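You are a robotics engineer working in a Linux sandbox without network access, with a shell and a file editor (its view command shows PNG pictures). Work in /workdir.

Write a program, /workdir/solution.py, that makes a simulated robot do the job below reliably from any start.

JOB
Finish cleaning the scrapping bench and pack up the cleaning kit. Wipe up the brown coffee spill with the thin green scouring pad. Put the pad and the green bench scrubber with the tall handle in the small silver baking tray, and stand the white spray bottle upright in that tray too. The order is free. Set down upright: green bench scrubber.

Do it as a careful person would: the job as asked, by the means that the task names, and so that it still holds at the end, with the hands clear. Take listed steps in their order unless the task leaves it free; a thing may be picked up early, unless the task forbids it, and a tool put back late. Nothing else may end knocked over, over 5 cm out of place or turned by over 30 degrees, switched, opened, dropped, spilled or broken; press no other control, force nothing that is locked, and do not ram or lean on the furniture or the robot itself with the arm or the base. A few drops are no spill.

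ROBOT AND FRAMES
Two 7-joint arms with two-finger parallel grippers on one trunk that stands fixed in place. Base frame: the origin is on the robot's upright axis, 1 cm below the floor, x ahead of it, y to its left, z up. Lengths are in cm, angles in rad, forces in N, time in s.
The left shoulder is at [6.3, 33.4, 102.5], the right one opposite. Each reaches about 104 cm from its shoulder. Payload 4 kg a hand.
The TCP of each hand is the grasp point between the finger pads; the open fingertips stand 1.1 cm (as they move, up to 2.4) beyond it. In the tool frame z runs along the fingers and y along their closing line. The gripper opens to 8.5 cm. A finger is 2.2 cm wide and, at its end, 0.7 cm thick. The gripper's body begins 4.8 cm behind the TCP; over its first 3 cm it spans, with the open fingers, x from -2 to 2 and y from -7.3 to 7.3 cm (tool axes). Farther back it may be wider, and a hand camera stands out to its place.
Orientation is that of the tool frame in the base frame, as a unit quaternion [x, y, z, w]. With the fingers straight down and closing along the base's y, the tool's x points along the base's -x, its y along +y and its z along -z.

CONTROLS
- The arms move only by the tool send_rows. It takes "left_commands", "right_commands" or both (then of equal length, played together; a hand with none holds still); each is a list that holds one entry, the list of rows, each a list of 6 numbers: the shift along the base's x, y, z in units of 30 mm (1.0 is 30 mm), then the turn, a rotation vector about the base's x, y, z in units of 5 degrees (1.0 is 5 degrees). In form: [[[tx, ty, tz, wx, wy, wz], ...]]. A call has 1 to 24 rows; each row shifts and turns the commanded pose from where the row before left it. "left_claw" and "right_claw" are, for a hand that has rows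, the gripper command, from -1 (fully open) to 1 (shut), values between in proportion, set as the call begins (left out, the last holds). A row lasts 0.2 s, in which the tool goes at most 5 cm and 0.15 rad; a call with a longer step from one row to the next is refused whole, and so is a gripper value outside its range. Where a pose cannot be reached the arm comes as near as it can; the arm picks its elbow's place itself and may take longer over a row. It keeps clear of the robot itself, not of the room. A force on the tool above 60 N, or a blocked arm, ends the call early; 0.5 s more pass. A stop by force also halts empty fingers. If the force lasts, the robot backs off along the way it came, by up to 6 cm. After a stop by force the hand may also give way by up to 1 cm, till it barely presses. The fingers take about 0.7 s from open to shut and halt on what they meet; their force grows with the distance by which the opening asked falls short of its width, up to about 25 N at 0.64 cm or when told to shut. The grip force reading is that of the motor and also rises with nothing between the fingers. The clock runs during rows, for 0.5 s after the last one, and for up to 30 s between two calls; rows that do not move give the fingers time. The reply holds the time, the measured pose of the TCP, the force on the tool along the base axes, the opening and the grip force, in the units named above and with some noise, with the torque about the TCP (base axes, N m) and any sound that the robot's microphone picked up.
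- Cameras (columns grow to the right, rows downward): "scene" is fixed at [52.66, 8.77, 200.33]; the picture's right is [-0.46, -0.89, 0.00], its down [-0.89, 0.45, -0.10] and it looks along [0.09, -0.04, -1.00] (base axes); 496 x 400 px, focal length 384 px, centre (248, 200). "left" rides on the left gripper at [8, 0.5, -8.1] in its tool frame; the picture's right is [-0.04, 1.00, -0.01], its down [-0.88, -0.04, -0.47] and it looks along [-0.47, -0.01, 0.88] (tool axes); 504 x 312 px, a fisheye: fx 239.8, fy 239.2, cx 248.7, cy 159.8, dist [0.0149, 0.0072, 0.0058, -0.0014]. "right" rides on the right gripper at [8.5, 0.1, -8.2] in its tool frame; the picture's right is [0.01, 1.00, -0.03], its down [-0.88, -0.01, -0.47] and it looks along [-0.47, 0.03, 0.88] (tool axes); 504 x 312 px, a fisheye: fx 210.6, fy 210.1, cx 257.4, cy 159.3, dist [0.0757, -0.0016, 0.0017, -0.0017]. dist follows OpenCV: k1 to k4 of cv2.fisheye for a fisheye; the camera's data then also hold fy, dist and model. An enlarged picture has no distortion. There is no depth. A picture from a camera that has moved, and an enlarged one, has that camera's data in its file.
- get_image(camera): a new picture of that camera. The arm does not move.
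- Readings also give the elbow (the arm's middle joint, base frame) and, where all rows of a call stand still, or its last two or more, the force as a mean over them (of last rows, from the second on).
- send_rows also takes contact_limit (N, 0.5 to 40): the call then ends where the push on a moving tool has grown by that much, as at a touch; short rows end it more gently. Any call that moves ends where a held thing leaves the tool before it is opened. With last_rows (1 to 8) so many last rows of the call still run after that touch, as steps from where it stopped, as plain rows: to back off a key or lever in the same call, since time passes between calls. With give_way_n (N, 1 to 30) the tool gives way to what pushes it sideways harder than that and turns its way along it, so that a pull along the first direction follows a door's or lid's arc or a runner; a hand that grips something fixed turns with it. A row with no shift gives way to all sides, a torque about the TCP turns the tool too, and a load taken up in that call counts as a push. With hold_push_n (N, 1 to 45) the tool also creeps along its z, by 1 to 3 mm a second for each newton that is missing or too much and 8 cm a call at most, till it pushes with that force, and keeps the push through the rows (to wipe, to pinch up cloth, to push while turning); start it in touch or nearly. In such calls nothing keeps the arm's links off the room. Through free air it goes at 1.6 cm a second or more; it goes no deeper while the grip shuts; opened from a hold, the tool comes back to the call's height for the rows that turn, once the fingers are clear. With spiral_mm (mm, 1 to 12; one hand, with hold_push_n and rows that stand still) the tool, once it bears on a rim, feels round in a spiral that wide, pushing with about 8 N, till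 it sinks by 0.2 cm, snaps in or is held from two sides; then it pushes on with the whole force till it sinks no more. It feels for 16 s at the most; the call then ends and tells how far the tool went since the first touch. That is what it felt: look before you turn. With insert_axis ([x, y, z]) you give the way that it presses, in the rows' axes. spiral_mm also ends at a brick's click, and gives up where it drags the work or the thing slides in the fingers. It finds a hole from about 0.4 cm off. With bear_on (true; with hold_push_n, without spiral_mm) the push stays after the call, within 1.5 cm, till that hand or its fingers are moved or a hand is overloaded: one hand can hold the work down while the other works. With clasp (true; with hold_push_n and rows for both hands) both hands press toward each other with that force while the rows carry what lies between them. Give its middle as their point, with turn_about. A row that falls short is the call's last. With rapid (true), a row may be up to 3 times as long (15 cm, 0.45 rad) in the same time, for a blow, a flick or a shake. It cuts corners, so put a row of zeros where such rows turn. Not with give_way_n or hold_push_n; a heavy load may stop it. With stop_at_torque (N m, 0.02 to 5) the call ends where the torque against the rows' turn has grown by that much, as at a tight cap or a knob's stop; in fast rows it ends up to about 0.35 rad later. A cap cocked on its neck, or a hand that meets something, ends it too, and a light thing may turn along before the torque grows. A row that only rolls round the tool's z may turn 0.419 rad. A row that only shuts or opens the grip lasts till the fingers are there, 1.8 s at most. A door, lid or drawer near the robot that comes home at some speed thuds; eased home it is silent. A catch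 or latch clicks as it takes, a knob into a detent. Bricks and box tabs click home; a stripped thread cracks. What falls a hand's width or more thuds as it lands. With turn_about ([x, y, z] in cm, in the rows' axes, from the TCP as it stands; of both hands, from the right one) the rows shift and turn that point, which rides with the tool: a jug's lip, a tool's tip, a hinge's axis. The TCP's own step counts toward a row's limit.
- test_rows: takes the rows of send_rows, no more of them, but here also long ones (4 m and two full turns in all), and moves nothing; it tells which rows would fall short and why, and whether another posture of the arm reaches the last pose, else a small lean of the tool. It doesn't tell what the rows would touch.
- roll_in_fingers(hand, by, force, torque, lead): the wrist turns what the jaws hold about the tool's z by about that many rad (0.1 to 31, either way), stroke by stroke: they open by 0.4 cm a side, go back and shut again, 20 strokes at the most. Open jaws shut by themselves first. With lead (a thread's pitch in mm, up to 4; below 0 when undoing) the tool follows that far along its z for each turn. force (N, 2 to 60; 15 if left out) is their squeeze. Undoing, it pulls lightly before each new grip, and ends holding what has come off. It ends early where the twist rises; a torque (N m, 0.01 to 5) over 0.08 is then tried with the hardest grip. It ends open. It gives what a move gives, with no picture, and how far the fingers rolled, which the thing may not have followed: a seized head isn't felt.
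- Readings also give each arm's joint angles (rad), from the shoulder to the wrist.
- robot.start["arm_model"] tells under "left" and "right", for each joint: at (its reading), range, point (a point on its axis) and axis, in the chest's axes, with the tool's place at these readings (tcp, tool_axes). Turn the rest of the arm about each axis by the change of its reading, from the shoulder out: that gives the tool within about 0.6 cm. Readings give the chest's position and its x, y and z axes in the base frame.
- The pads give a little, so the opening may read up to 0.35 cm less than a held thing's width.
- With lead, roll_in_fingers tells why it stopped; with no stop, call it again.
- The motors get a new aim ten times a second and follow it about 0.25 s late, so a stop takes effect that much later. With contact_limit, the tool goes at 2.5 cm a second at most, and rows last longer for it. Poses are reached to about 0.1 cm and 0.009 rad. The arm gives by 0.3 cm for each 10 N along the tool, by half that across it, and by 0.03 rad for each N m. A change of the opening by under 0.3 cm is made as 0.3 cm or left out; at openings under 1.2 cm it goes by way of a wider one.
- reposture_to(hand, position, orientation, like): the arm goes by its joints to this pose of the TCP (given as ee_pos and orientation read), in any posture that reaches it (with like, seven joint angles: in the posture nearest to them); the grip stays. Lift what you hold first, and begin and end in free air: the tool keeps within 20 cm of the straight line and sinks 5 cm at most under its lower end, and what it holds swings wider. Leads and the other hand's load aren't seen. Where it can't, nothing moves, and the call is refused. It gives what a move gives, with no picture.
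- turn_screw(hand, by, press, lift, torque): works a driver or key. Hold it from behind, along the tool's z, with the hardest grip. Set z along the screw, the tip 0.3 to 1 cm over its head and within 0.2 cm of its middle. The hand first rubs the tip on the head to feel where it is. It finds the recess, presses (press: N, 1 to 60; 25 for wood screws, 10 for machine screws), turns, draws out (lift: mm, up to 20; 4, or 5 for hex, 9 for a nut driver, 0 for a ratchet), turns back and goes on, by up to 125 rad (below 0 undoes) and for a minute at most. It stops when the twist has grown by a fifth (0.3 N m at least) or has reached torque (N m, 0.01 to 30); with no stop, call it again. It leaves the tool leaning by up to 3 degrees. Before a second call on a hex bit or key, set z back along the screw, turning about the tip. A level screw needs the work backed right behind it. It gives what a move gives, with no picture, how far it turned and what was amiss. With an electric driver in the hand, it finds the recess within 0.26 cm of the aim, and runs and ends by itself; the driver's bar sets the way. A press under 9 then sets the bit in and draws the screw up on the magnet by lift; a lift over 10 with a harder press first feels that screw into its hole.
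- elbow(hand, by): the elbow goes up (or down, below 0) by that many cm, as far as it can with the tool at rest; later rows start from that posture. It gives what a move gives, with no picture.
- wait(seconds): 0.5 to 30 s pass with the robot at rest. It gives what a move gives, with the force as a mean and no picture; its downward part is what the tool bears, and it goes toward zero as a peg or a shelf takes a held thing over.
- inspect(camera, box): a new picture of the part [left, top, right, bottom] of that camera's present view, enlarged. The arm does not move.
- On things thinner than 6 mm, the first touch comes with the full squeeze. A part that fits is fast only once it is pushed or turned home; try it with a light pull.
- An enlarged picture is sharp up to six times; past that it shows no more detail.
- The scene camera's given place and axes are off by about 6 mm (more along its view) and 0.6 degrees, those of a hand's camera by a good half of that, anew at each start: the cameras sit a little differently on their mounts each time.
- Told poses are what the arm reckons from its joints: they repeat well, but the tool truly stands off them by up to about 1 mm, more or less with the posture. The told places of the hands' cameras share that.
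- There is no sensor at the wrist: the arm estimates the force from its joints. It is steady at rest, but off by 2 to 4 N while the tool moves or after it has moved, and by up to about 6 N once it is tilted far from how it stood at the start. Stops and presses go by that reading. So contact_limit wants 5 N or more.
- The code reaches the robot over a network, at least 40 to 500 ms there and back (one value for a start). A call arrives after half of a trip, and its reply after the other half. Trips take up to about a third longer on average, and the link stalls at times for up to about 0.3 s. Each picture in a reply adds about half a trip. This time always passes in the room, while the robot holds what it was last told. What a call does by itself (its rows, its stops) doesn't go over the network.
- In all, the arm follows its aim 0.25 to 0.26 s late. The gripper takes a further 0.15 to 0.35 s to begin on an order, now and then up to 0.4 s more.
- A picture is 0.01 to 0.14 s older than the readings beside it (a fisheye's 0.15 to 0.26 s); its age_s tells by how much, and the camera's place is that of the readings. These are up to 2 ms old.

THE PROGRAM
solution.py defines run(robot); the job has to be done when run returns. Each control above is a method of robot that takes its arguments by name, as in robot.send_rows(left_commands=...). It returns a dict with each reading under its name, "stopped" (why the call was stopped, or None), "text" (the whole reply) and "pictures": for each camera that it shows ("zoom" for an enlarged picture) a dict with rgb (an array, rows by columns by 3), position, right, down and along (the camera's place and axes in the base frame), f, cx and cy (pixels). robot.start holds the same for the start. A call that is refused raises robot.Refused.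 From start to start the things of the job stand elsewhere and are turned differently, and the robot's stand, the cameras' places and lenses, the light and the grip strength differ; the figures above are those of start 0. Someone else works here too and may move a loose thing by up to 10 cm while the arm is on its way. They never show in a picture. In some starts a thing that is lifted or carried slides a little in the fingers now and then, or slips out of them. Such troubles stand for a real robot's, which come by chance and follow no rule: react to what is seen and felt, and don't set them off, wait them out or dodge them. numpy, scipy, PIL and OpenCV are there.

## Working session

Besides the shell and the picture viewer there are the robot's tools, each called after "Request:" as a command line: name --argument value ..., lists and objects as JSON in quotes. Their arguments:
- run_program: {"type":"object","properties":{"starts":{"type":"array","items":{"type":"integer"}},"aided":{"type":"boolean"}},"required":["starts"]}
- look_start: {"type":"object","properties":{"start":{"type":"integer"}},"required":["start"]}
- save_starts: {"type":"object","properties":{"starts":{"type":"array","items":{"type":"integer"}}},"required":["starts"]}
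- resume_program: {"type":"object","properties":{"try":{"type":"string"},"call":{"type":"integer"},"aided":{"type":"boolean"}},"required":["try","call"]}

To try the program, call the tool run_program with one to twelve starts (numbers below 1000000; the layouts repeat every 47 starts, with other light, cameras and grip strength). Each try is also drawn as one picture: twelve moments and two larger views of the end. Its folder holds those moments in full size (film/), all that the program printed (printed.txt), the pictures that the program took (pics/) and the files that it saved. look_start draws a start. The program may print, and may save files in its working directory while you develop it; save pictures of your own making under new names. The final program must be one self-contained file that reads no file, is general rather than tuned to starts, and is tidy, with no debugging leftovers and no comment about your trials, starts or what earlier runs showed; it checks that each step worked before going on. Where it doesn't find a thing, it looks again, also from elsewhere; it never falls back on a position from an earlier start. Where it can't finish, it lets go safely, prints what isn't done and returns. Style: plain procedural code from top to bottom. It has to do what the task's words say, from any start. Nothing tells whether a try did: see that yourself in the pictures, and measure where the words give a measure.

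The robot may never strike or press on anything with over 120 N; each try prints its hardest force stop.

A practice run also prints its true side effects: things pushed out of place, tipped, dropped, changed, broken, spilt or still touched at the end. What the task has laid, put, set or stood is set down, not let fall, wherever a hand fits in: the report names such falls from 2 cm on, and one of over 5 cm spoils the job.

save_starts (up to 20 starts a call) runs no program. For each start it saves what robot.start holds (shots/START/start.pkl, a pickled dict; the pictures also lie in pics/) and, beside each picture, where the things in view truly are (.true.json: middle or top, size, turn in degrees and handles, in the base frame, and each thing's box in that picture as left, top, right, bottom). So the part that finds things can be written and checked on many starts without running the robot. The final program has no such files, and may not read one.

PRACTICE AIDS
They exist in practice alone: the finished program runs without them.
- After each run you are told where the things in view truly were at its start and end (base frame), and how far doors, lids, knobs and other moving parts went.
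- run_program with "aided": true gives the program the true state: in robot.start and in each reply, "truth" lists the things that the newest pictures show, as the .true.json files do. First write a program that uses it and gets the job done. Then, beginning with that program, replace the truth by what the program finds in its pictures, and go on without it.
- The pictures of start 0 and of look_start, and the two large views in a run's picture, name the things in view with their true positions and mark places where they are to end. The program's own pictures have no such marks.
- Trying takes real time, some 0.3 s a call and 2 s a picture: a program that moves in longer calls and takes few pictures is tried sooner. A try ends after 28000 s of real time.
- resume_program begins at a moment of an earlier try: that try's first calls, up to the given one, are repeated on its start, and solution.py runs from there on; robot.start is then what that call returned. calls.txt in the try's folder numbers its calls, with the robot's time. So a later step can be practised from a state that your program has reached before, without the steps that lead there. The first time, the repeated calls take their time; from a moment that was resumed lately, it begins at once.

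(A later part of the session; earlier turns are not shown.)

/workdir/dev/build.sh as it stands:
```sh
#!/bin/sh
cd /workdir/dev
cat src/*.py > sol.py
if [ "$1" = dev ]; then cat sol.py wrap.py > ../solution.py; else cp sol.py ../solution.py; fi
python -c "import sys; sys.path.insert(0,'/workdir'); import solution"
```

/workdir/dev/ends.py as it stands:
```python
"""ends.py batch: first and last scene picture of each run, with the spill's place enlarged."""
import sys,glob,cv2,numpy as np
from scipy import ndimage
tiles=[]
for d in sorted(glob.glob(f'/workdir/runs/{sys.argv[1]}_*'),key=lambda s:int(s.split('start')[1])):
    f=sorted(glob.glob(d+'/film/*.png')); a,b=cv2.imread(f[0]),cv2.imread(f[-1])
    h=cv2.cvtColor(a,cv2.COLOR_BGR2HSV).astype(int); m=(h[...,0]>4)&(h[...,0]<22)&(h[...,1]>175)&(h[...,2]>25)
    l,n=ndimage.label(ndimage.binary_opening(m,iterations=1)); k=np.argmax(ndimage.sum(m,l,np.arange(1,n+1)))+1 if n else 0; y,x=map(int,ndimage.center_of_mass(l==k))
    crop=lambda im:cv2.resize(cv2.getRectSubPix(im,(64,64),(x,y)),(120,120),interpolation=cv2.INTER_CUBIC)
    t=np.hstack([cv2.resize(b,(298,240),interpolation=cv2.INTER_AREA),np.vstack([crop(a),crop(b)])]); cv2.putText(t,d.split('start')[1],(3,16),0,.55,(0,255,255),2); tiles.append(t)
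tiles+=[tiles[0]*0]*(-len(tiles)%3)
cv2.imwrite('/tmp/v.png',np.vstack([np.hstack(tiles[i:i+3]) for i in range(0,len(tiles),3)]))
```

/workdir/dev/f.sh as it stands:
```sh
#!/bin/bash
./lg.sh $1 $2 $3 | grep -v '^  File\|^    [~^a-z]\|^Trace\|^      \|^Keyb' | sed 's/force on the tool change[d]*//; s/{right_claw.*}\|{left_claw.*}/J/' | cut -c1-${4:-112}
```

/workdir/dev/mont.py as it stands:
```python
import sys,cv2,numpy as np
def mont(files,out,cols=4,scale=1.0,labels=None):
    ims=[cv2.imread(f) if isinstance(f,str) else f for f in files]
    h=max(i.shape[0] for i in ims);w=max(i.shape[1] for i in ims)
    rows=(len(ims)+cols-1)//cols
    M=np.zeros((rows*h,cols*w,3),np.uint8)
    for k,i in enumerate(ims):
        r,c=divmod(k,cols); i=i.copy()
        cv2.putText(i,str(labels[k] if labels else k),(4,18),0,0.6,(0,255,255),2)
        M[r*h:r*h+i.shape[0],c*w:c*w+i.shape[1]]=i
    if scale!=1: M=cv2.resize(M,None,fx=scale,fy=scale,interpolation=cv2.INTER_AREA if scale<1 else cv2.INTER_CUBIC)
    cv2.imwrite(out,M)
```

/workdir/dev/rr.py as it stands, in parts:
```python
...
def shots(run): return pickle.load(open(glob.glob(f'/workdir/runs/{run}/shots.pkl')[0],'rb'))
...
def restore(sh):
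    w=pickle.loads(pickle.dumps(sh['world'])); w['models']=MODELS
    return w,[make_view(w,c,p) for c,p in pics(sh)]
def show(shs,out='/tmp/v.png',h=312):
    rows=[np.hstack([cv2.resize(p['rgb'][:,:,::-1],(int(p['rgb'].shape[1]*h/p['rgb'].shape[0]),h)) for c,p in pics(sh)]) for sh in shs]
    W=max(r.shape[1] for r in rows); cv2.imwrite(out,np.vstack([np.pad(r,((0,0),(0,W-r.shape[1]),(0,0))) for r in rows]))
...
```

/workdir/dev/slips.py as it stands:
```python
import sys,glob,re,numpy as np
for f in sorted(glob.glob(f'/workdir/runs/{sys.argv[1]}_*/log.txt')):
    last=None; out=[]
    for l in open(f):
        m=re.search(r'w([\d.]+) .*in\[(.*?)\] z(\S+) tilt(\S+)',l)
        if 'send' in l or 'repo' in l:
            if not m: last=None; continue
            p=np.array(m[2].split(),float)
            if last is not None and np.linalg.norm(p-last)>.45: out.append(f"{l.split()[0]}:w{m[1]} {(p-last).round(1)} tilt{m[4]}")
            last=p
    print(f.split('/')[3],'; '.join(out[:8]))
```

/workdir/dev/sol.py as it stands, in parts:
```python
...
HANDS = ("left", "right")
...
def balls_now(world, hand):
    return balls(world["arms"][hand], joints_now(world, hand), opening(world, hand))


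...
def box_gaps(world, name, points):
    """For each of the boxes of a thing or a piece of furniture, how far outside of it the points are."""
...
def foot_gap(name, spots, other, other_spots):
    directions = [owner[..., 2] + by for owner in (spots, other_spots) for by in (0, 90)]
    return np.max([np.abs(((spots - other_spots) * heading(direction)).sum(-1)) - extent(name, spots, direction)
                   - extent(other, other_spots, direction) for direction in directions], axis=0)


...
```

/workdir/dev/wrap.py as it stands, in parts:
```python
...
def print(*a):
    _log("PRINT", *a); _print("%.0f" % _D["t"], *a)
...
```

```bash
cd /workdir/dev && python ends.py 036; grep MOVED ../runs/036_*/log.txt | grep -v "MOVED pad" | cut -c1-120; python slips.py 036; ./build.sh; awk 'length>120' ../solution.py | wc -l; grep -c "DEV\|truth" ../solution.py
```

```text
../runs/036_start68/log.txt:  35   56.3 MOVED bottle [-0.1 0.5 -0.1] 0
../runs/036_start78/log.txt: 215  512.9 MOVED bottle [-0.6 0.4 0.0] 0
036_start105 
036_start113 
036_start36 
036_start61 
036_start68 
036_start78 191:w2.97 [-0.5  0.  -0.1] tilt2
036_start79 
036_start83 
0
0
```

View /tmp/v.png

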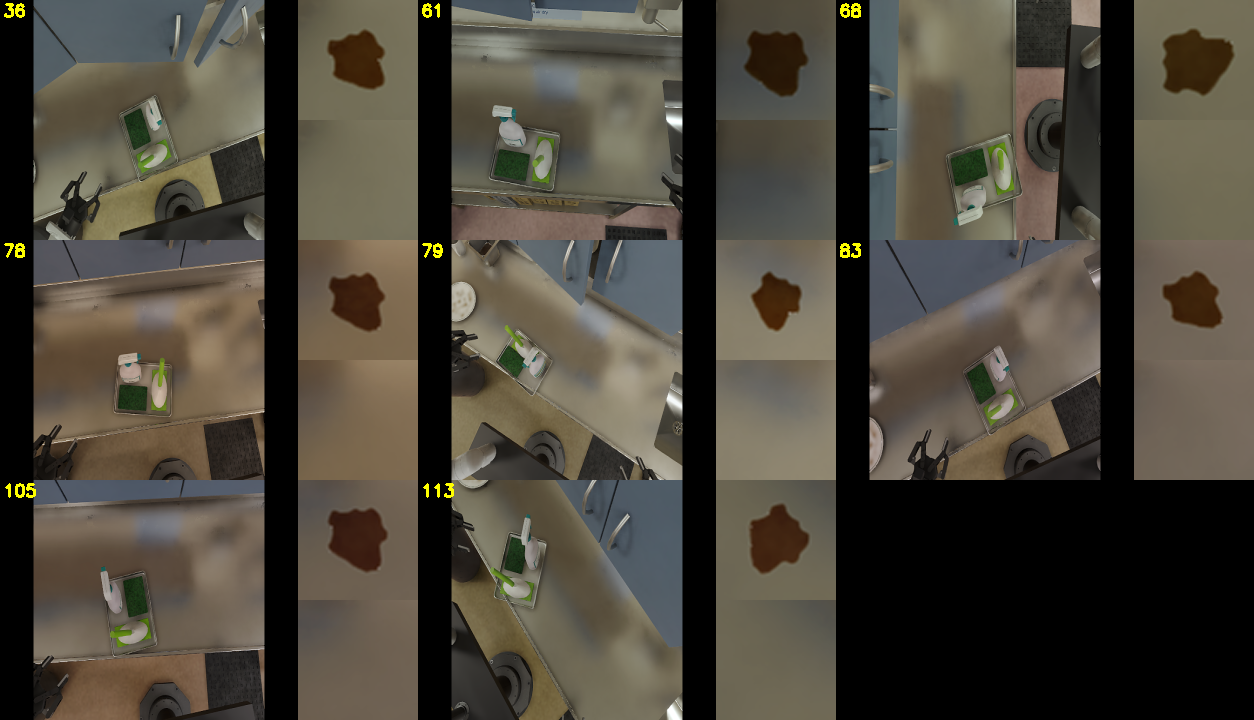

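View /workdir/runs/029_start32/film.png

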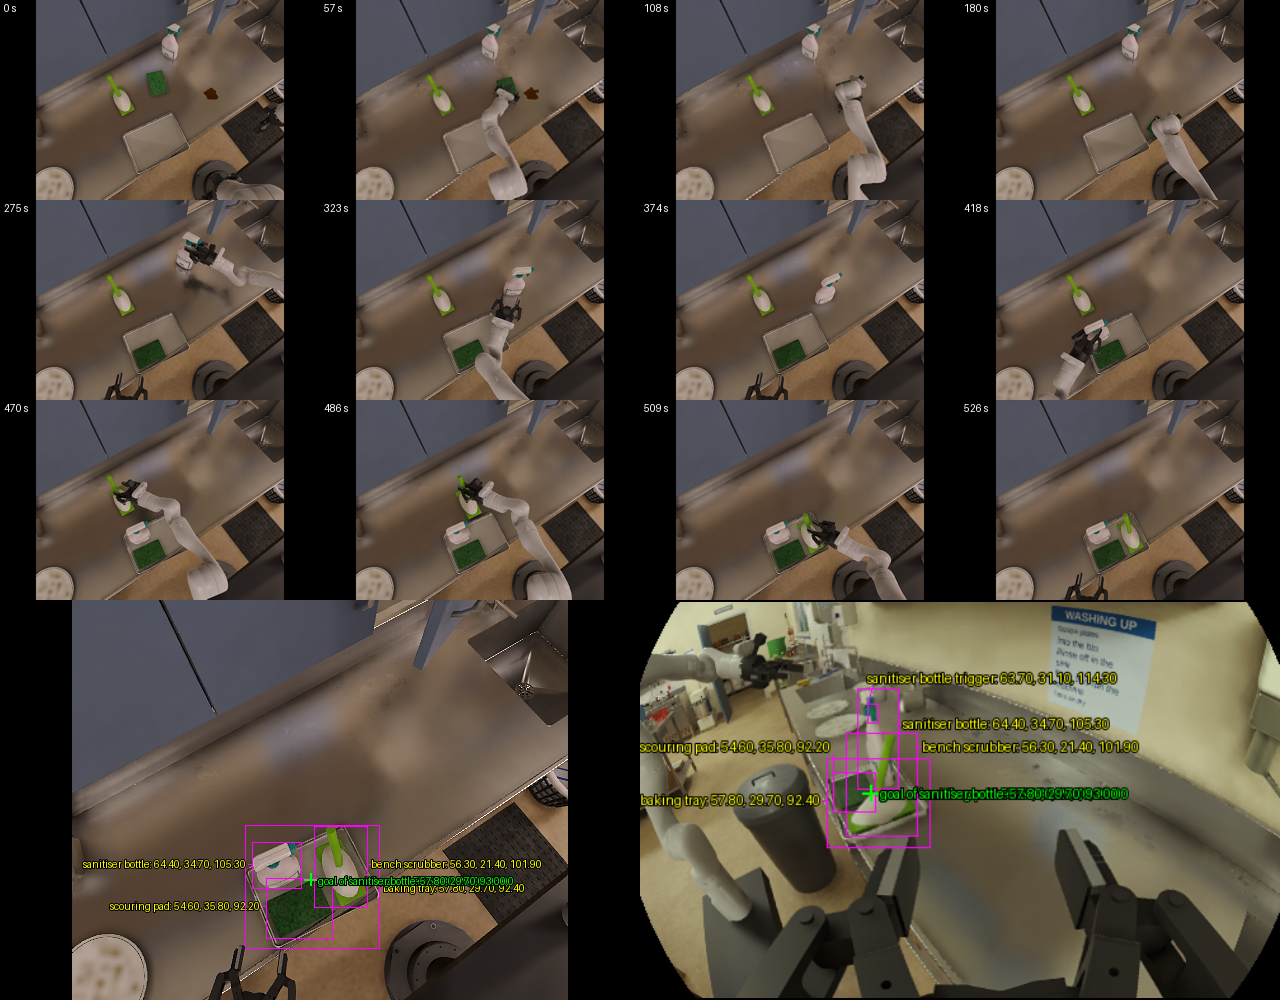

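```bash
cd /workdir/dev && ./f.sh 036_start68 0 60 120; cat > tq.py <<'P'
from rr import *
shs=shots('036_start68')
for i,sh in enumerate(shs[:10]):
    T=sh['truth']; sp=lambda n:np.array([*T[n]['centre'][:2],T[n]['yaw']]); w,v=restore(sh)
    g=[] if i==0 else [(box_gaps(w,'bottle',balls_now(w,h)[0])-balls_now(w,h)[1]).min().round(1) for h in HANDS]
    print(i,sh['call'],sp('pad'),sp('bottle'),[foot_gap('pad',sp('pad'),o,sp(o)).round(1) for o in ('tray','bottle')],g)
show(shs[3:6],h=280)
P
python tq.py
```

```text
1 repo r 48 -33 126 
2 repo l 48 32 127 
2 survey
    #0 pad m0.56 [94.5 0.1 93.3] err [-0.4 -0.1 0.2] yaw -0.7 
5 wipe_spill
5 slide_pad over_spill
5 set_aside
5 take_hold
6 send r 1 [48.0 -32.9 126.5] F[-1 2 -2] w6.05 J
7 repo r 53 -18 120 
8 repo r 58 -6 119 
9 repo r 66 -12 113 
    #1 bottle m0.72 [78.0 -16.9 119.8] err [0.0 -0.1 -0.1] yaw -0.2 
13 send r 9 [73.3 -14.9 111.4] F[1 1 2] w6.05 {cl: 12}
    #2 bottle m0.74 [77.9 -16.8 120.0] err [-0.0 -0.1 -0.0] yaw 0.0 
16 send r 5 [77.7 -16.7 110.8] F[1 1 2] w6.05 {cl: 12}
    #3 bottle m0.72 [77.9 -16.8 120.1] err [-0.1 -0.1 0.0] yaw 0.1 
19 send r 1 [77.7 -16.7 110.8] F[1 2 1] w3.04 J
20 send r 7 [77.8 -16.8 115.2] F[2 0 -8] w3.04 in[-5.5 0.1 1.4] z17.9 tilt0
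20 set_down
    #4 bottle m0.62 [78.8 -18.5 119.4] err [0.3 -0.8 -0.1] yaw -0.6 lean 4.6/0
24 send r 8 [73.3 -22.9 115.4] F[2 0 -6] w3.04 in[-5.5 0.1 1.5] z18.1 tilt5
    #5 bottle m0.62 [73.3 -22.6 110.6] err [-0.0 -0.4 -0.1] yaw -0.4 lean 1.8/5
28 send r 10 [66.0 -33.3 115.4] F[3 1 -7] w3.04 in[-5.5 0.1 1.5] z18.1 tilt2
    #6 bottle m0.58 [66.2 -33.5 94.9] err [-0.1 -0.3 -0.1] yaw -0.1 lean 0.3/2
32 send r 1 [66.1 -33.4 115.3] F[2 1 -7] w3.04 in[-5.5 0.1 1.5] z17.9 tilt2
33 send r 5 [66.0 -33.3 112.3] F[3 -0 -6] w3.04 in[-5.5 0.2 1.5] z14.9 tilt2
34 send r 10 [66.0 -33.4 110.9] F[2 0 -3] w3.04 {cl: 5} STOP9  in[-5.5 0.1 1.6] z13.5 tilt2
34 let_go
35 MOVED bottle [-0.1 0.5 -0.1] 0
35 send r 1 [66.0 -33.4 110.9] F[2 -0 1] w4.64 J
36 send r 1 [66.0 -33.4 110.9] F[2 -1 1] w4.64
37 send r 7 [63.5 -30.8 111.0] F[3 -1 1] w4.64
40 send r 5 [59.2 -26.0 111.0] F[2 -1 1] w4.64
    #8 bottle m0.69 [66.1 -32.9 93.8] err [-0.0 -0.1 0.0] yaw -1.2 lean 0.3/0
42 drag
42 press_pad
43 send r 1 [59.2 -26.0 110.9] F[3 -1 1] w8.04 J
44 repo r 60 16 125 
45 repo r 89 -18 111 
46 repo r 95 0 98 
    #9 pad m0.71 [95.0 0.1 93.8] err [0.1 -0.1 0.0] yaw -0.2 
50 send r 4 [94.6 -0.0 95.4] F[-0 1 1] w8.04
51 send r 10 [94.6 0.0 93.8] F[-1 1 5] w8.08 {cl: 6}
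    #10 pad m0.76 [95.0 0.1 93.9] err [0.1 -0.1 0.2] yaw -0.1 
54 send r 24 [89.9 -4.1 93.8] F[4 2 5] w8.04
55 send r 24 [83.5 -5.8 93.8] F[4 2 6] w8.08
56 send r 24 [77.0 -7.5 93.8] F[4 2 5] w8.08
57 send r 3 [76.2 -7.7 93.8] F[4 3 6] w8.08
    #11 pad m0.77 [76.8 -7.4 91.8] err [0.0 -0.0 0.2] yaw -0.2 
59 drag
60 send r 24 [69.8 -9.6 93.8] F[6 2 7] w8.08
0 5 [ 94.9   0.2 -86. ] [ 78.1 -17.  120. ] [np.float64(13.2), np.float64(12.5)] []
1 12 [ 94.9   0.2 -86. ] [ 78.1 -17.  120. ] [np.float64(13.2), np.float64(12.5)] [np.float64(52.2), np.float64(7.4)]
2 15 [ 94.9   0.2 -86. ] [ 78.1 -17.  120. ] [np.float64(13.2), np.float64(12.5)] [np.float64(52.3), np.float64(0.4)]
3 18 [ 94.9   0.2 -86. ] [ 78.1 -17.  120. ] [np.float64(13.2), np.float64(12.5)] [np.float64(52.2), np.float64(-0.7)]
4 23 [ 94.9   0.2 -86. ] [ 78.1 -17.  120. ] [np.float64(13.2), np.float64(12.5)] [np.float64(52.2), np.float64(-2.1)]
5 27 [ 94.9   0.2 -86. ] [ 73.5 -22.8 111. ] [np.float64(13.2), np.float64(18.3)] [np.float64(51.5), np.float64(1.6)]
6 31 [ 94.9   0.2 -86. ] [ 66.3 -33.5  95. ] [np.float64(13.2), np.float64(23.4)] [np.float64(54.9), np.float64(4.9)]
7 39 [ 94.9   0.2 -86. ] [ 66.1 -33.1  95. ] [np.float64(13.2), np.float64(23.6)] [np.float64(61.6), np.float64(-1.2)]
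8 42 [ 94.9   0.2 -86. ] [ 66.1 -33.1  95. ] [np.float64(13.2), np.float64(23.6)] [np.float64(60.6), np.float64(3.4)]
9 49 [ 94.9   0.2 -86. ] [ 66.1 -33.1  95. ] [np.float64(13.2), np.float64(23.6)] [np.float64(60.8), np.float64(12.6)]
```

View /tmp/v.png

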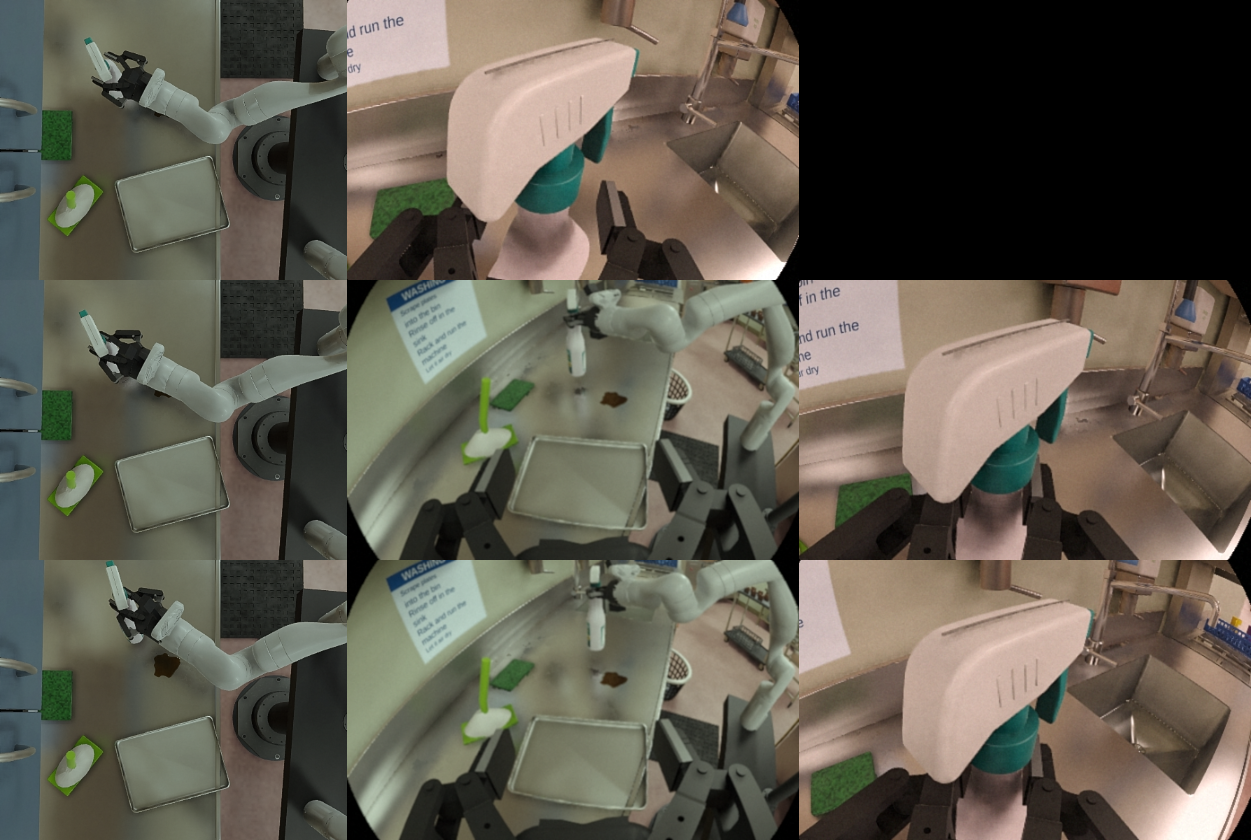

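Request:
run_program --starts '[37,38,39,40,41,42,43,44,45,46]' --aided false

```text
start 37: the program ran to its end; ended at 486 s after 273 calls; force stops 0; side effects: none; picture: runs/037_start37/film.png
truly, at the start (base frame, cm): scouring pad middle [62.8, -1.7, 92.1], turned -53.0 degrees; baking tray middle [65.4, 30.7, 92.7], turned 80.0 degrees; bench scrubber middle [88.4, 11.6, 101.8], turned 13.0 degrees; sanitiser bottle middle [85.8, -12.5, 105.2], turned 75.0 degrees
truly, at the end (base frame, cm): scouring pad middle [62.4, 37.2, 92.5], turned 84.0 degrees; baking tray middle [65.4, 30.8, 92.7], turned 80.0 degrees; bench scrubber middle [64.2, 22.4, 102.2], turned -10.0 degrees; sanitiser bottle middle [72.6, 36.0, 105.6], turned 79.0 degrees; sanitiser bottle trigger middle [71.9, 32.4, 114.6], turned to -0.0 degrees (shut 0.0, open 20.0)
truly, parts that move: sanitiser bottle trigger turns from 0 (shut) to 20 (open) degrees: -0 at the start, -0 to -0 on the way, -0 at the end
Trouble: the left arm was stopped on its way
Done: the spill is wiped up and the kit stands in the tray.

start 38: the program ran to its end; ended at 348 s after 194 calls; force stops 0; side effects: none; picture: runs/037_start38/film.png
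truly, at the start (base frame, cm): scouring pad middle [79.3, -19.0, 92.1], turned 128.0 degrees; baking tray middle [59.6, 26.2, 92.6], turned 117.0 degrees; bench scrubber middle [86.1, 16.3, 101.8], turned 167.0 degrees; sanitiser bottle middle [70.9, -36.9, 105.1], turned 51.0 degrees; sanitiser bottle trigger middle [68.6, -39.8, 114.2], turned to -0.0 degrees (shut 0.0, open 20.0)
truly, at the end (base frame, cm): scouring pad middle [58.4, 19.4, 92.5], turned 117.0 degrees; baking tray middle [59.6, 26.2, 92.6], turned 117.0 degrees; bench scrubber middle [55.7, 33.7, 102.2], turned -154.0 degrees; sanitiser bottle middle [67.4, 22.7, 105.5], turned 118.0 degrees; sanitiser bottle trigger middle [69.1, 19.4, 114.6], turned to -0.0 degrees (shut 0.0, open 20.0)
truly, parts that move: sanitiser bottle trigger turns from 0 (shut) to 20 (open) degrees: -0 at the start, -0 to -0 on the way, -0 at the end
Done: the spill is wiped up and the kit stands in the tray.

start 39: the program ran to its end; ended at 403 s after 223 calls; force stops 0; side effects: none; picture: runs/037_start39/film.png
truly, at the start (base frame, cm): scouring pad middle [81.5, -25.7, 92.2], turned -89.0 degrees; baking tray middle [60.7, 17.8, 92.8], turned -89.0 degrees; bench scrubber middle [89.1, 6.5, 101.9], turned -103.0 degrees; sanitiser bottle middle [86.6, -49.6, 105.3], turned -34.0 degrees
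truly, at the end (base frame, cm): scouring pad middle [56.4, 23.2, 92.6], turned 91.0 degrees; baking tray middle [60.7, 17.8, 92.8], turned -89.0 degrees; bench scrubber middle [60.8, 9.5, 102.3], turned -179.0 degrees; sanitiser bottle middle [66.2, 24.3, 105.7], turned 91.0 degrees; sanitiser bottle trigger middle [66.2, 20.7, 114.7], turned to -0.0 degrees (shut 0.0, open 20.0)
truly, parts that move: sanitiser bottle trigger turns from 0 (shut) to 20 (open) degrees: -0 at the start, -0 to -0 on the way, -0 at the end; rinse tap lever turns from 0 (shut) to 60 (open) degrees: -0 at the start, -0 to -0 on the way, -0 at the end
Done: the spill is wiped up and the kit stands in the tray.

start 40: the program ran to its end; ended at 492 s after 257 calls; force stops 0; side effects: none; picture: runs/037_start40/film.png
truly, at the start (base frame, cm): scouring pad middle [77.4, -16.4, 92.0], turned 34.0 degrees; baking tray middle [69.1, 20.0, 92.6], turned 174.0 degrees; bench scrubber middle [73.4, 43.9, 101.7], turned 148.0 degrees; sanitiser bottle middle [98.1, 5.3, 105.1], turned 91.0 degrees
truly, at the end (base frame, cm): scouring pad middle [75.0, 23.4, 92.4], turned -7.0 degrees; baking tray middle [69.1, 20.0, 92.6], turned 174.0 degrees; bench scrubber middle [60.7, 20.8, 102.1], turned 84.0 degrees; sanitiser bottle middle [74.2, 13.6, 105.5], turned 173.0 degrees; sanitiser bottle trigger middle [77.9, 13.2, 114.5], turned to -0.0 degrees (shut 0.0, open 20.0)
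truly, parts that move: sanitiser bottle trigger turns from 0 (shut) to 20 (open) degrees: -0 at the start, -0 to -0 on the way, -0 at the end
Trouble: the left arm was stopped on its way
Done: the spill is wiped up and the kit stands in the tray.

start 41: the program ran to its end; ended at 425 s after 242 calls; force stops 0; side effects: none; picture: runs/037_start41/film.png
truly, at the start (base frame, cm): scouring pad middle [83.9, -13.3, 91.9], turned 61.0 degrees; baking tray middle [61.4, 18.9, 92.5], turned -58.0 degrees; bench scrubber middle [96.5, 24.8, 101.6], turned -130.0 degrees; sanitiser bottle middle [78.8, -35.3, 105.0], turned 90.0 degrees
truly, at the end (base frame, cm): scouring pad middle [60.8, 11.9, 92.3], turned 122.0 degrees; baking tray middle [61.4, 18.8, 92.5], turned -58.0 degrees; bench scrubber middle [57.2, 25.6, 102.0], turned -149.0 degrees; sanitiser bottle middle [69.6, 16.5, 105.4], turned 119.0 degrees; sanitiser bottle trigger middle [71.3, 13.3, 114.4], turned to -0.0 degrees (shut 0.0, open 20.0)
truly, parts that move: sanitiser bottle trigger turns from 0 (shut) to 20 (open) degrees: -0 at the start, -0 to -0 on the way, -0 at the end
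Done: the spill is wiped up and the kit stands in the tray.

start 42: the program ran to its end; ended at 340 s after 192 calls; force stops 0; side effects: none; picture: runs/037_start42/film.png
truly, at the start (base frame, cm): scouring pad middle [79.3, -19.0, 92.0], turned -54.0 degrees; baking tray middle [65.7, 7.7, 92.5], turned 159.0 degrees; bench scrubber middle [77.7, 30.6, 101.7], turned -63.0 degrees; sanitiser bottle middle [85.5, -49.8, 105.0], turned -41.0 degrees
truly, at the end (base frame, cm): scouring pad middle [72.5, 9.7, 92.4], turned -21.0 degrees; baking tray middle [65.7, 7.7, 92.5], turned 159.0 degrees; bench scrubber middle [58.3, 10.3, 102.1], turned -111.0 degrees; sanitiser bottle middle [69.8, 0.2, 105.4], turned -21.0 degrees; sanitiser bottle trigger middle [66.4, 1.5, 114.5], turned to -0.0 degrees (shut 0.0, open 20.0)
truly, parts that move: sanitiser bottle trigger turns from 0 (shut) to 20 (open) degrees: -0 at the start, -0 to -0 on the way, -0 at the end; cloth cupboard right door turns from 0 (shut) to 105 (open) degrees: 0 at the start, 0 to 0 on the way, 0 at the end; mug cupboard left door turns from 0 (shut) to 105 (open) degrees: 0 at the start, 0 to 0 on the way, 0 at the end; rinse tap lever turns from 0 (shut) to 60 (open) degrees: -0 at the start, -0 to -0 on the way, -0 at the end; mug cupboard right door turns from 0 (shut) to 105 (open) degrees: 0 at the start, 0 to 0 on the way, 0 at the end
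Done: the spill is wiped up and the kit stands in the tray.

start 43: the program ran to its end; ended at 379 s after 209 calls; force stops 0; side effects: none; picture: runs/037_start43/film.png
truly, at the start (base frame, cm): scouring pad middle [79.2, -16.8, 91.7], turned 94.0 degrees; baking tray middle [56.2, 15.6, 92.2], turned -133.0 degrees; bench scrubber middle [93.6, 4.3, 101.4], turned -135.0 degrees; sanitiser bottle middle [72.9, 40.4, 104.7], turned 173.0 degrees
truly, at the end (base frame, cm): scouring pad middle [57.0, 22.6, 92.1], turned -133.0 degrees; baking tray middle [56.2, 15.6, 92.2], turned -133.0 degrees; bench scrubber middle [50.7, 10.1, 101.8], turned -43.0 degrees; sanitiser bottle middle [64.4, 16.3, 105.1], turned -132.0 degrees; sanitiser bottle trigger middle [66.9, 19.0, 114.1], turned to -0.0 degrees (shut 0.0, open 20.0)
truly, parts that move: sanitiser bottle trigger turns from 0 (shut) to 20 (open) degrees: -0 at the start, -0 to -0 on the way, -0 at the end
Done: the spill is wiped up and the kit stands in the tray.

start 44: the program ran to its end; ended at 447 s after 233 calls; force stops 0; side effects: none; picture: runs/037_start44/film.png
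truly, at the start (base frame, cm): scouring pad middle [87.3, 13.9, 93.1], turned -134.0 degrees; baking tray middle [60.2, 21.0, 93.7], turned 83.0 degrees; bench scrubber middle [81.8, 45.2, 102.8], turned 2.0 degrees; sanitiser bottle middle [83.9, -26.7, 106.2], turned -144.0 degrees
truly, at the end (base frame, cm): scouring pad middle [64.8, 26.4, 93.5], turned -97.0 degrees; baking tray middle [60.2, 21.0, 93.7], turned 83.0 degrees; bench scrubber middle [59.1, 13.3, 103.2], turned -7.0 degrees; sanitiser bottle middle [55.6, 28.3, 106.6], turned -97.0 degrees; sanitiser bottle trigger middle [56.0, 31.9, 115.6], turned to -0.0 degrees (shut 0.0, open 20.0)
truly, parts that move: sanitiser bottle trigger turns from 0 (shut) to 20 (open) degrees: -0 at the start, -0 to -0 on the way, -0 at the end; mug cupboard right door turns from 0 (shut) to 105 (open) degrees: 8.2 at the start, 8.2 to 8.2 on the way, 8.2 at the end
Done: the spill is wiped up and the kit stands in the tray.

start 45: the program ran to its end; ended at 504 s after 275 calls; force stops 0; side effects: none; picture: runs/037_start45/film.png
truly, at the start (base frame, cm): scouring pad middle [81.9, -5.2, 91.5], turned 79.0 degrees; baking tray middle [59.1, 29.7, 92.0], turned -156.0 degrees; bench scrubber middle [89.0, -25.0, 101.2], turned -126.0 degrees; sanitiser bottle middle [88.5, 44.0, 104.5], turned 152.0 degrees
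truly, at the end (base frame, cm): scouring pad middle [62.2, 35.4, 91.9], turned -157.0 degrees; baking tray middle [59.1, 29.7, 92.0], turned -156.0 degrees; bench scrubber middle [51.3, 26.6, 101.6], turned -66.0 degrees; sanitiser bottle middle [67.8, 26.5, 104.9], turned -146.0 degrees; sanitiser bottle trigger middle [70.8, 28.5, 114.0], turned to -0.0 degrees (shut 0.0, open 20.0)
truly, parts that move: sanitiser bottle trigger turns from 0 (shut) to 20 (open) degrees: -0 at the start, -0 to -0 on the way, -0 at the end; mug cupboard left door turns from 0 (shut) to 105 (open) degrees: 0 at the start, 0 to 0 on the way, 0 at the end
Trouble: the left arm was stopped on its way
Done: the spill is wiped up and the kit stands in the tray.

start 46: the program ran to its end; ended at 457 s after 215 calls; force stops 0; side effects: none; picture: runs/037_start46/film.png
truly, at the start (base frame, cm): scouring pad middle [94.7, 4.9, 92.8], turned -57.0 degrees; baking tray middle [55.6, 27.2, 93.3], turned 105.0 degrees; bench scrubber middle [87.3, 36.6, 102.5], turned 47.0 degrees; sanitiser bottle middle [97.5, -29.6, 105.8], turned 99.0 degrees
truly, at the end (base frame, cm): scouring pad middle [53.3, 20.7, 93.2], turned -75.0 degrees; baking tray middle [55.6, 27.2, 93.3], turned 105.0 degrees; bench scrubber middle [53.7, 34.7, 102.9], turned 14.0 degrees; sanitiser bottle middle [62.9, 22.4, 106.2], turned 105.0 degrees; sanitiser bottle trigger middle [63.9, 18.9, 115.3], turned to -0.0 degrees (shut 0.0, open 20.0)
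truly, parts that move: mug cupboard right door turns from 0 (shut) to 105 (open) degrees: 0 at the start, 0 to 0 on the way, 0 at the end; cloth cupboard right door turns from 0 (shut) to 105 (open) degrees: 0 at the start, 0 to 0 on the way, 0 at the end; cloth cupboard left door turns from 0 (shut) to 105 (open) degrees: 9.5 at the start, 9.5 to 9.5 on the way, 9.5 at the end; sanitiser bottle trigger turns from 0 (shut) to 20 (open) degrees: -0 at the start, -0 to -0 on the way, -0 at the end; rinse tap lever turns from 0 (shut) to 60 (open) degrees: -0 at the start, -0 to -0 on the way, -0 at the end
Done: the spill is wiped up and the kit stands in the tray.
```

```bash
cd /workdir/dev && python ends.py 037; ls /workdir/runs | tail -20; cmp /workdir/solution.py /workdir/runs/037_start37/solution.py && echo same; wc /workdir/solution.py
```

```text
033_start31
034_start31
036_start105
036_start113
036_start36
036_start61
036_start68
036_start78
036_start79
036_start83
037_start37
037_start38
037_start39
037_start40
037_start41
037_start42
037_start43
037_start44
037_start45
037_start46
same
  1973  12656 102986 /workdir/solution.py
```

```bash
cd /workdir; for s in 37 40 45; do echo "== $s"; cat runs/037_start$s/printed.txt; ls runs/037_start$s; done; cat dev/ends.py; cat dev/tray_film.py
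```

```text
== 37
Trouble: the left arm was stopped on its way
Done: the spill is wiped up and the kit stands in the tray.
calls.txt
film
film.png
pics
printed.txt
solution.py
== 40
Trouble: the left arm was stopped on its way
Done: the spill is wiped up and the kit stands in the tray.
calls.txt
film
film.png
pics
printed.txt
solution.py
== 45
Trouble: the left arm was stopped on its way
Done: the spill is wiped up and the kit stands in the tray.
calls.txt
film
film.png
pics
printed.txt
solution.py
"""ends.py batch: first and last scene picture of each run, with the spill's place enlarged."""
import sys,glob,cv2,numpy as np
from scipy import ndimage
tiles=[]
for d in sorted(glob.glob(f'/workdir/runs/{sys.argv[1]}_*'),key=lambda s:int(s.split('start')[1])):
    f=sorted(glob.glob(d+'/film/*.png')); a,b=cv2.imread(f[0]),cv2.imread(f[-1])
    h=cv2.cvtColor(a,cv2.COLOR_BGR2HSV).astype(int); m=(h[...,0]>4)&(h[...,0]<22)&(h[...,1]>175)&(h[...,2]>25)
    l,n=ndimage.label(ndimage.binary_opening(m,iterations=1)); k=np.argmax(ndimage.sum(m,l,np.arange(1,n+1)))+1 if n else 0; y,x=map(int,ndimage.center_of_mass(l==k))
    crop=lambda im:cv2.resize(cv2.getRectSubPix(im,(64,64),(x,y)),(120,120),interpolation=cv2.INTER_CUBIC)
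    t=np.hstack([cv2.resize(b,(298,240),interpolation=cv2.INTER_AREA),np.vstack([crop(a),crop(b)])]); cv2.putText(t,d.split('start')[1],(3,16),0,.55,(0,255,255),2); tiles.append(t)
tiles+=[tiles[0]*0]*(-len(tiles)%3)
cv2.imwrite('/tmp/v.png',np.vstack([np.hstack(tiles[i:i+3]) for i in range(0,len(tiles),3)]))
import sys,glob,json,cv2,numpy as np,util as U
from sol import *
d='/workdir/runs/'+sys.argv[1]; x,y,z,yaw=eval(sys.argv[2]); a,b=int(sys.argv[3]),int(sys.argv[4]); cam=sys.argv[5] if len(sys.argv)>5 else 'scene'; size=int(sys.argv[6]) if len(sys.argv)>6 else 180
P=frame((x,y,z),turn('z',yaw)); tiles=[]
for f in sorted(glob.glob(d+f'/pics/*_{cam}.png')):
    n=int(f.split('/')[-1][:3])
    if not a<=n<=b: continue
    p=json.load(open(f[:-3]+'json')); p={k:np.array(v) if isinstance(v,list) else v for k,v in p.items()}; im=cv2.imread(f)
    uv=U.project(p,placed(P,[(15,11,.8),(-15,11,.8),(-15,-11,.8),(15,-11,.8)])); c=np.clip((uv.min(0)+uv.max(0))/2,0,500); r=min(np.ptp(uv,axis=0).max()*(.95 if size>200 else .65),200); k=size/2/r
    t=cv2.warpAffine(im,np.array([[k,0,size/2-k*(c[0]-.5)],[0,k,size/2-k*(c[1]-.5)]]),(size,size),flags=cv2.INTER_CUBIC)
    for q in uv: cv2.circle(t,tuple(int(v) for v in (q-c)*k+size/2),2,(0,0,255),-1)
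    cv2.putText(t,str(n),(2,14),0,.5,(0,255,255)); tiles.append(t)
m=1260//size; tiles+=[tiles[0]*0]*(-len(tiles)%m)
cv2.imwrite(sys.argv[7] if len(sys.argv)>7 else '/tmp/v.png',np.vstack([np.hstack(tiles[i:i+m]) for i in range(0,len(tiles),m)]))
```

View /tmp/v.png

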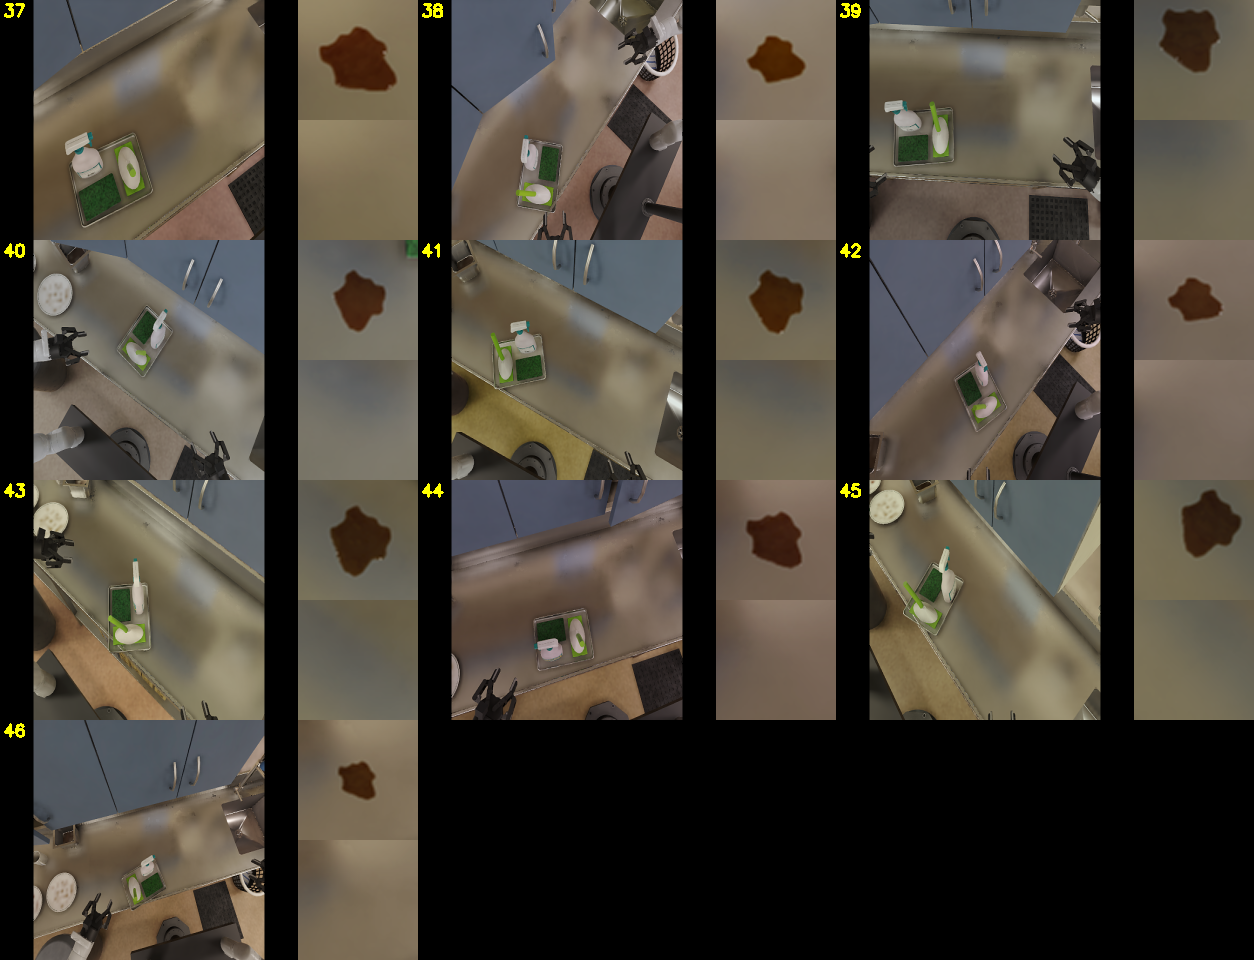

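```bash
cd /workdir; for s in 37 40 45; do echo "== $s"; wc -l runs/037_start$s/calls.txt; grep -n -i -E "stop|left the|slip" runs/037_start$s/calls.txt | cut -c1-260; done; head -5 runs/037_start37/calls.txt | cut -c1-300
```

```text
== 37
272 runs/037_start37/calls.txt
== 40
257 runs/037_start40/calls.txt
== 45
273 runs/037_start45/calls.txt
1 6.3 s reposture_to
2 12.6 s reposture_to
3 17.4 s reposture_to
4 17.9 s get_image
5 18.1 s get_image
```

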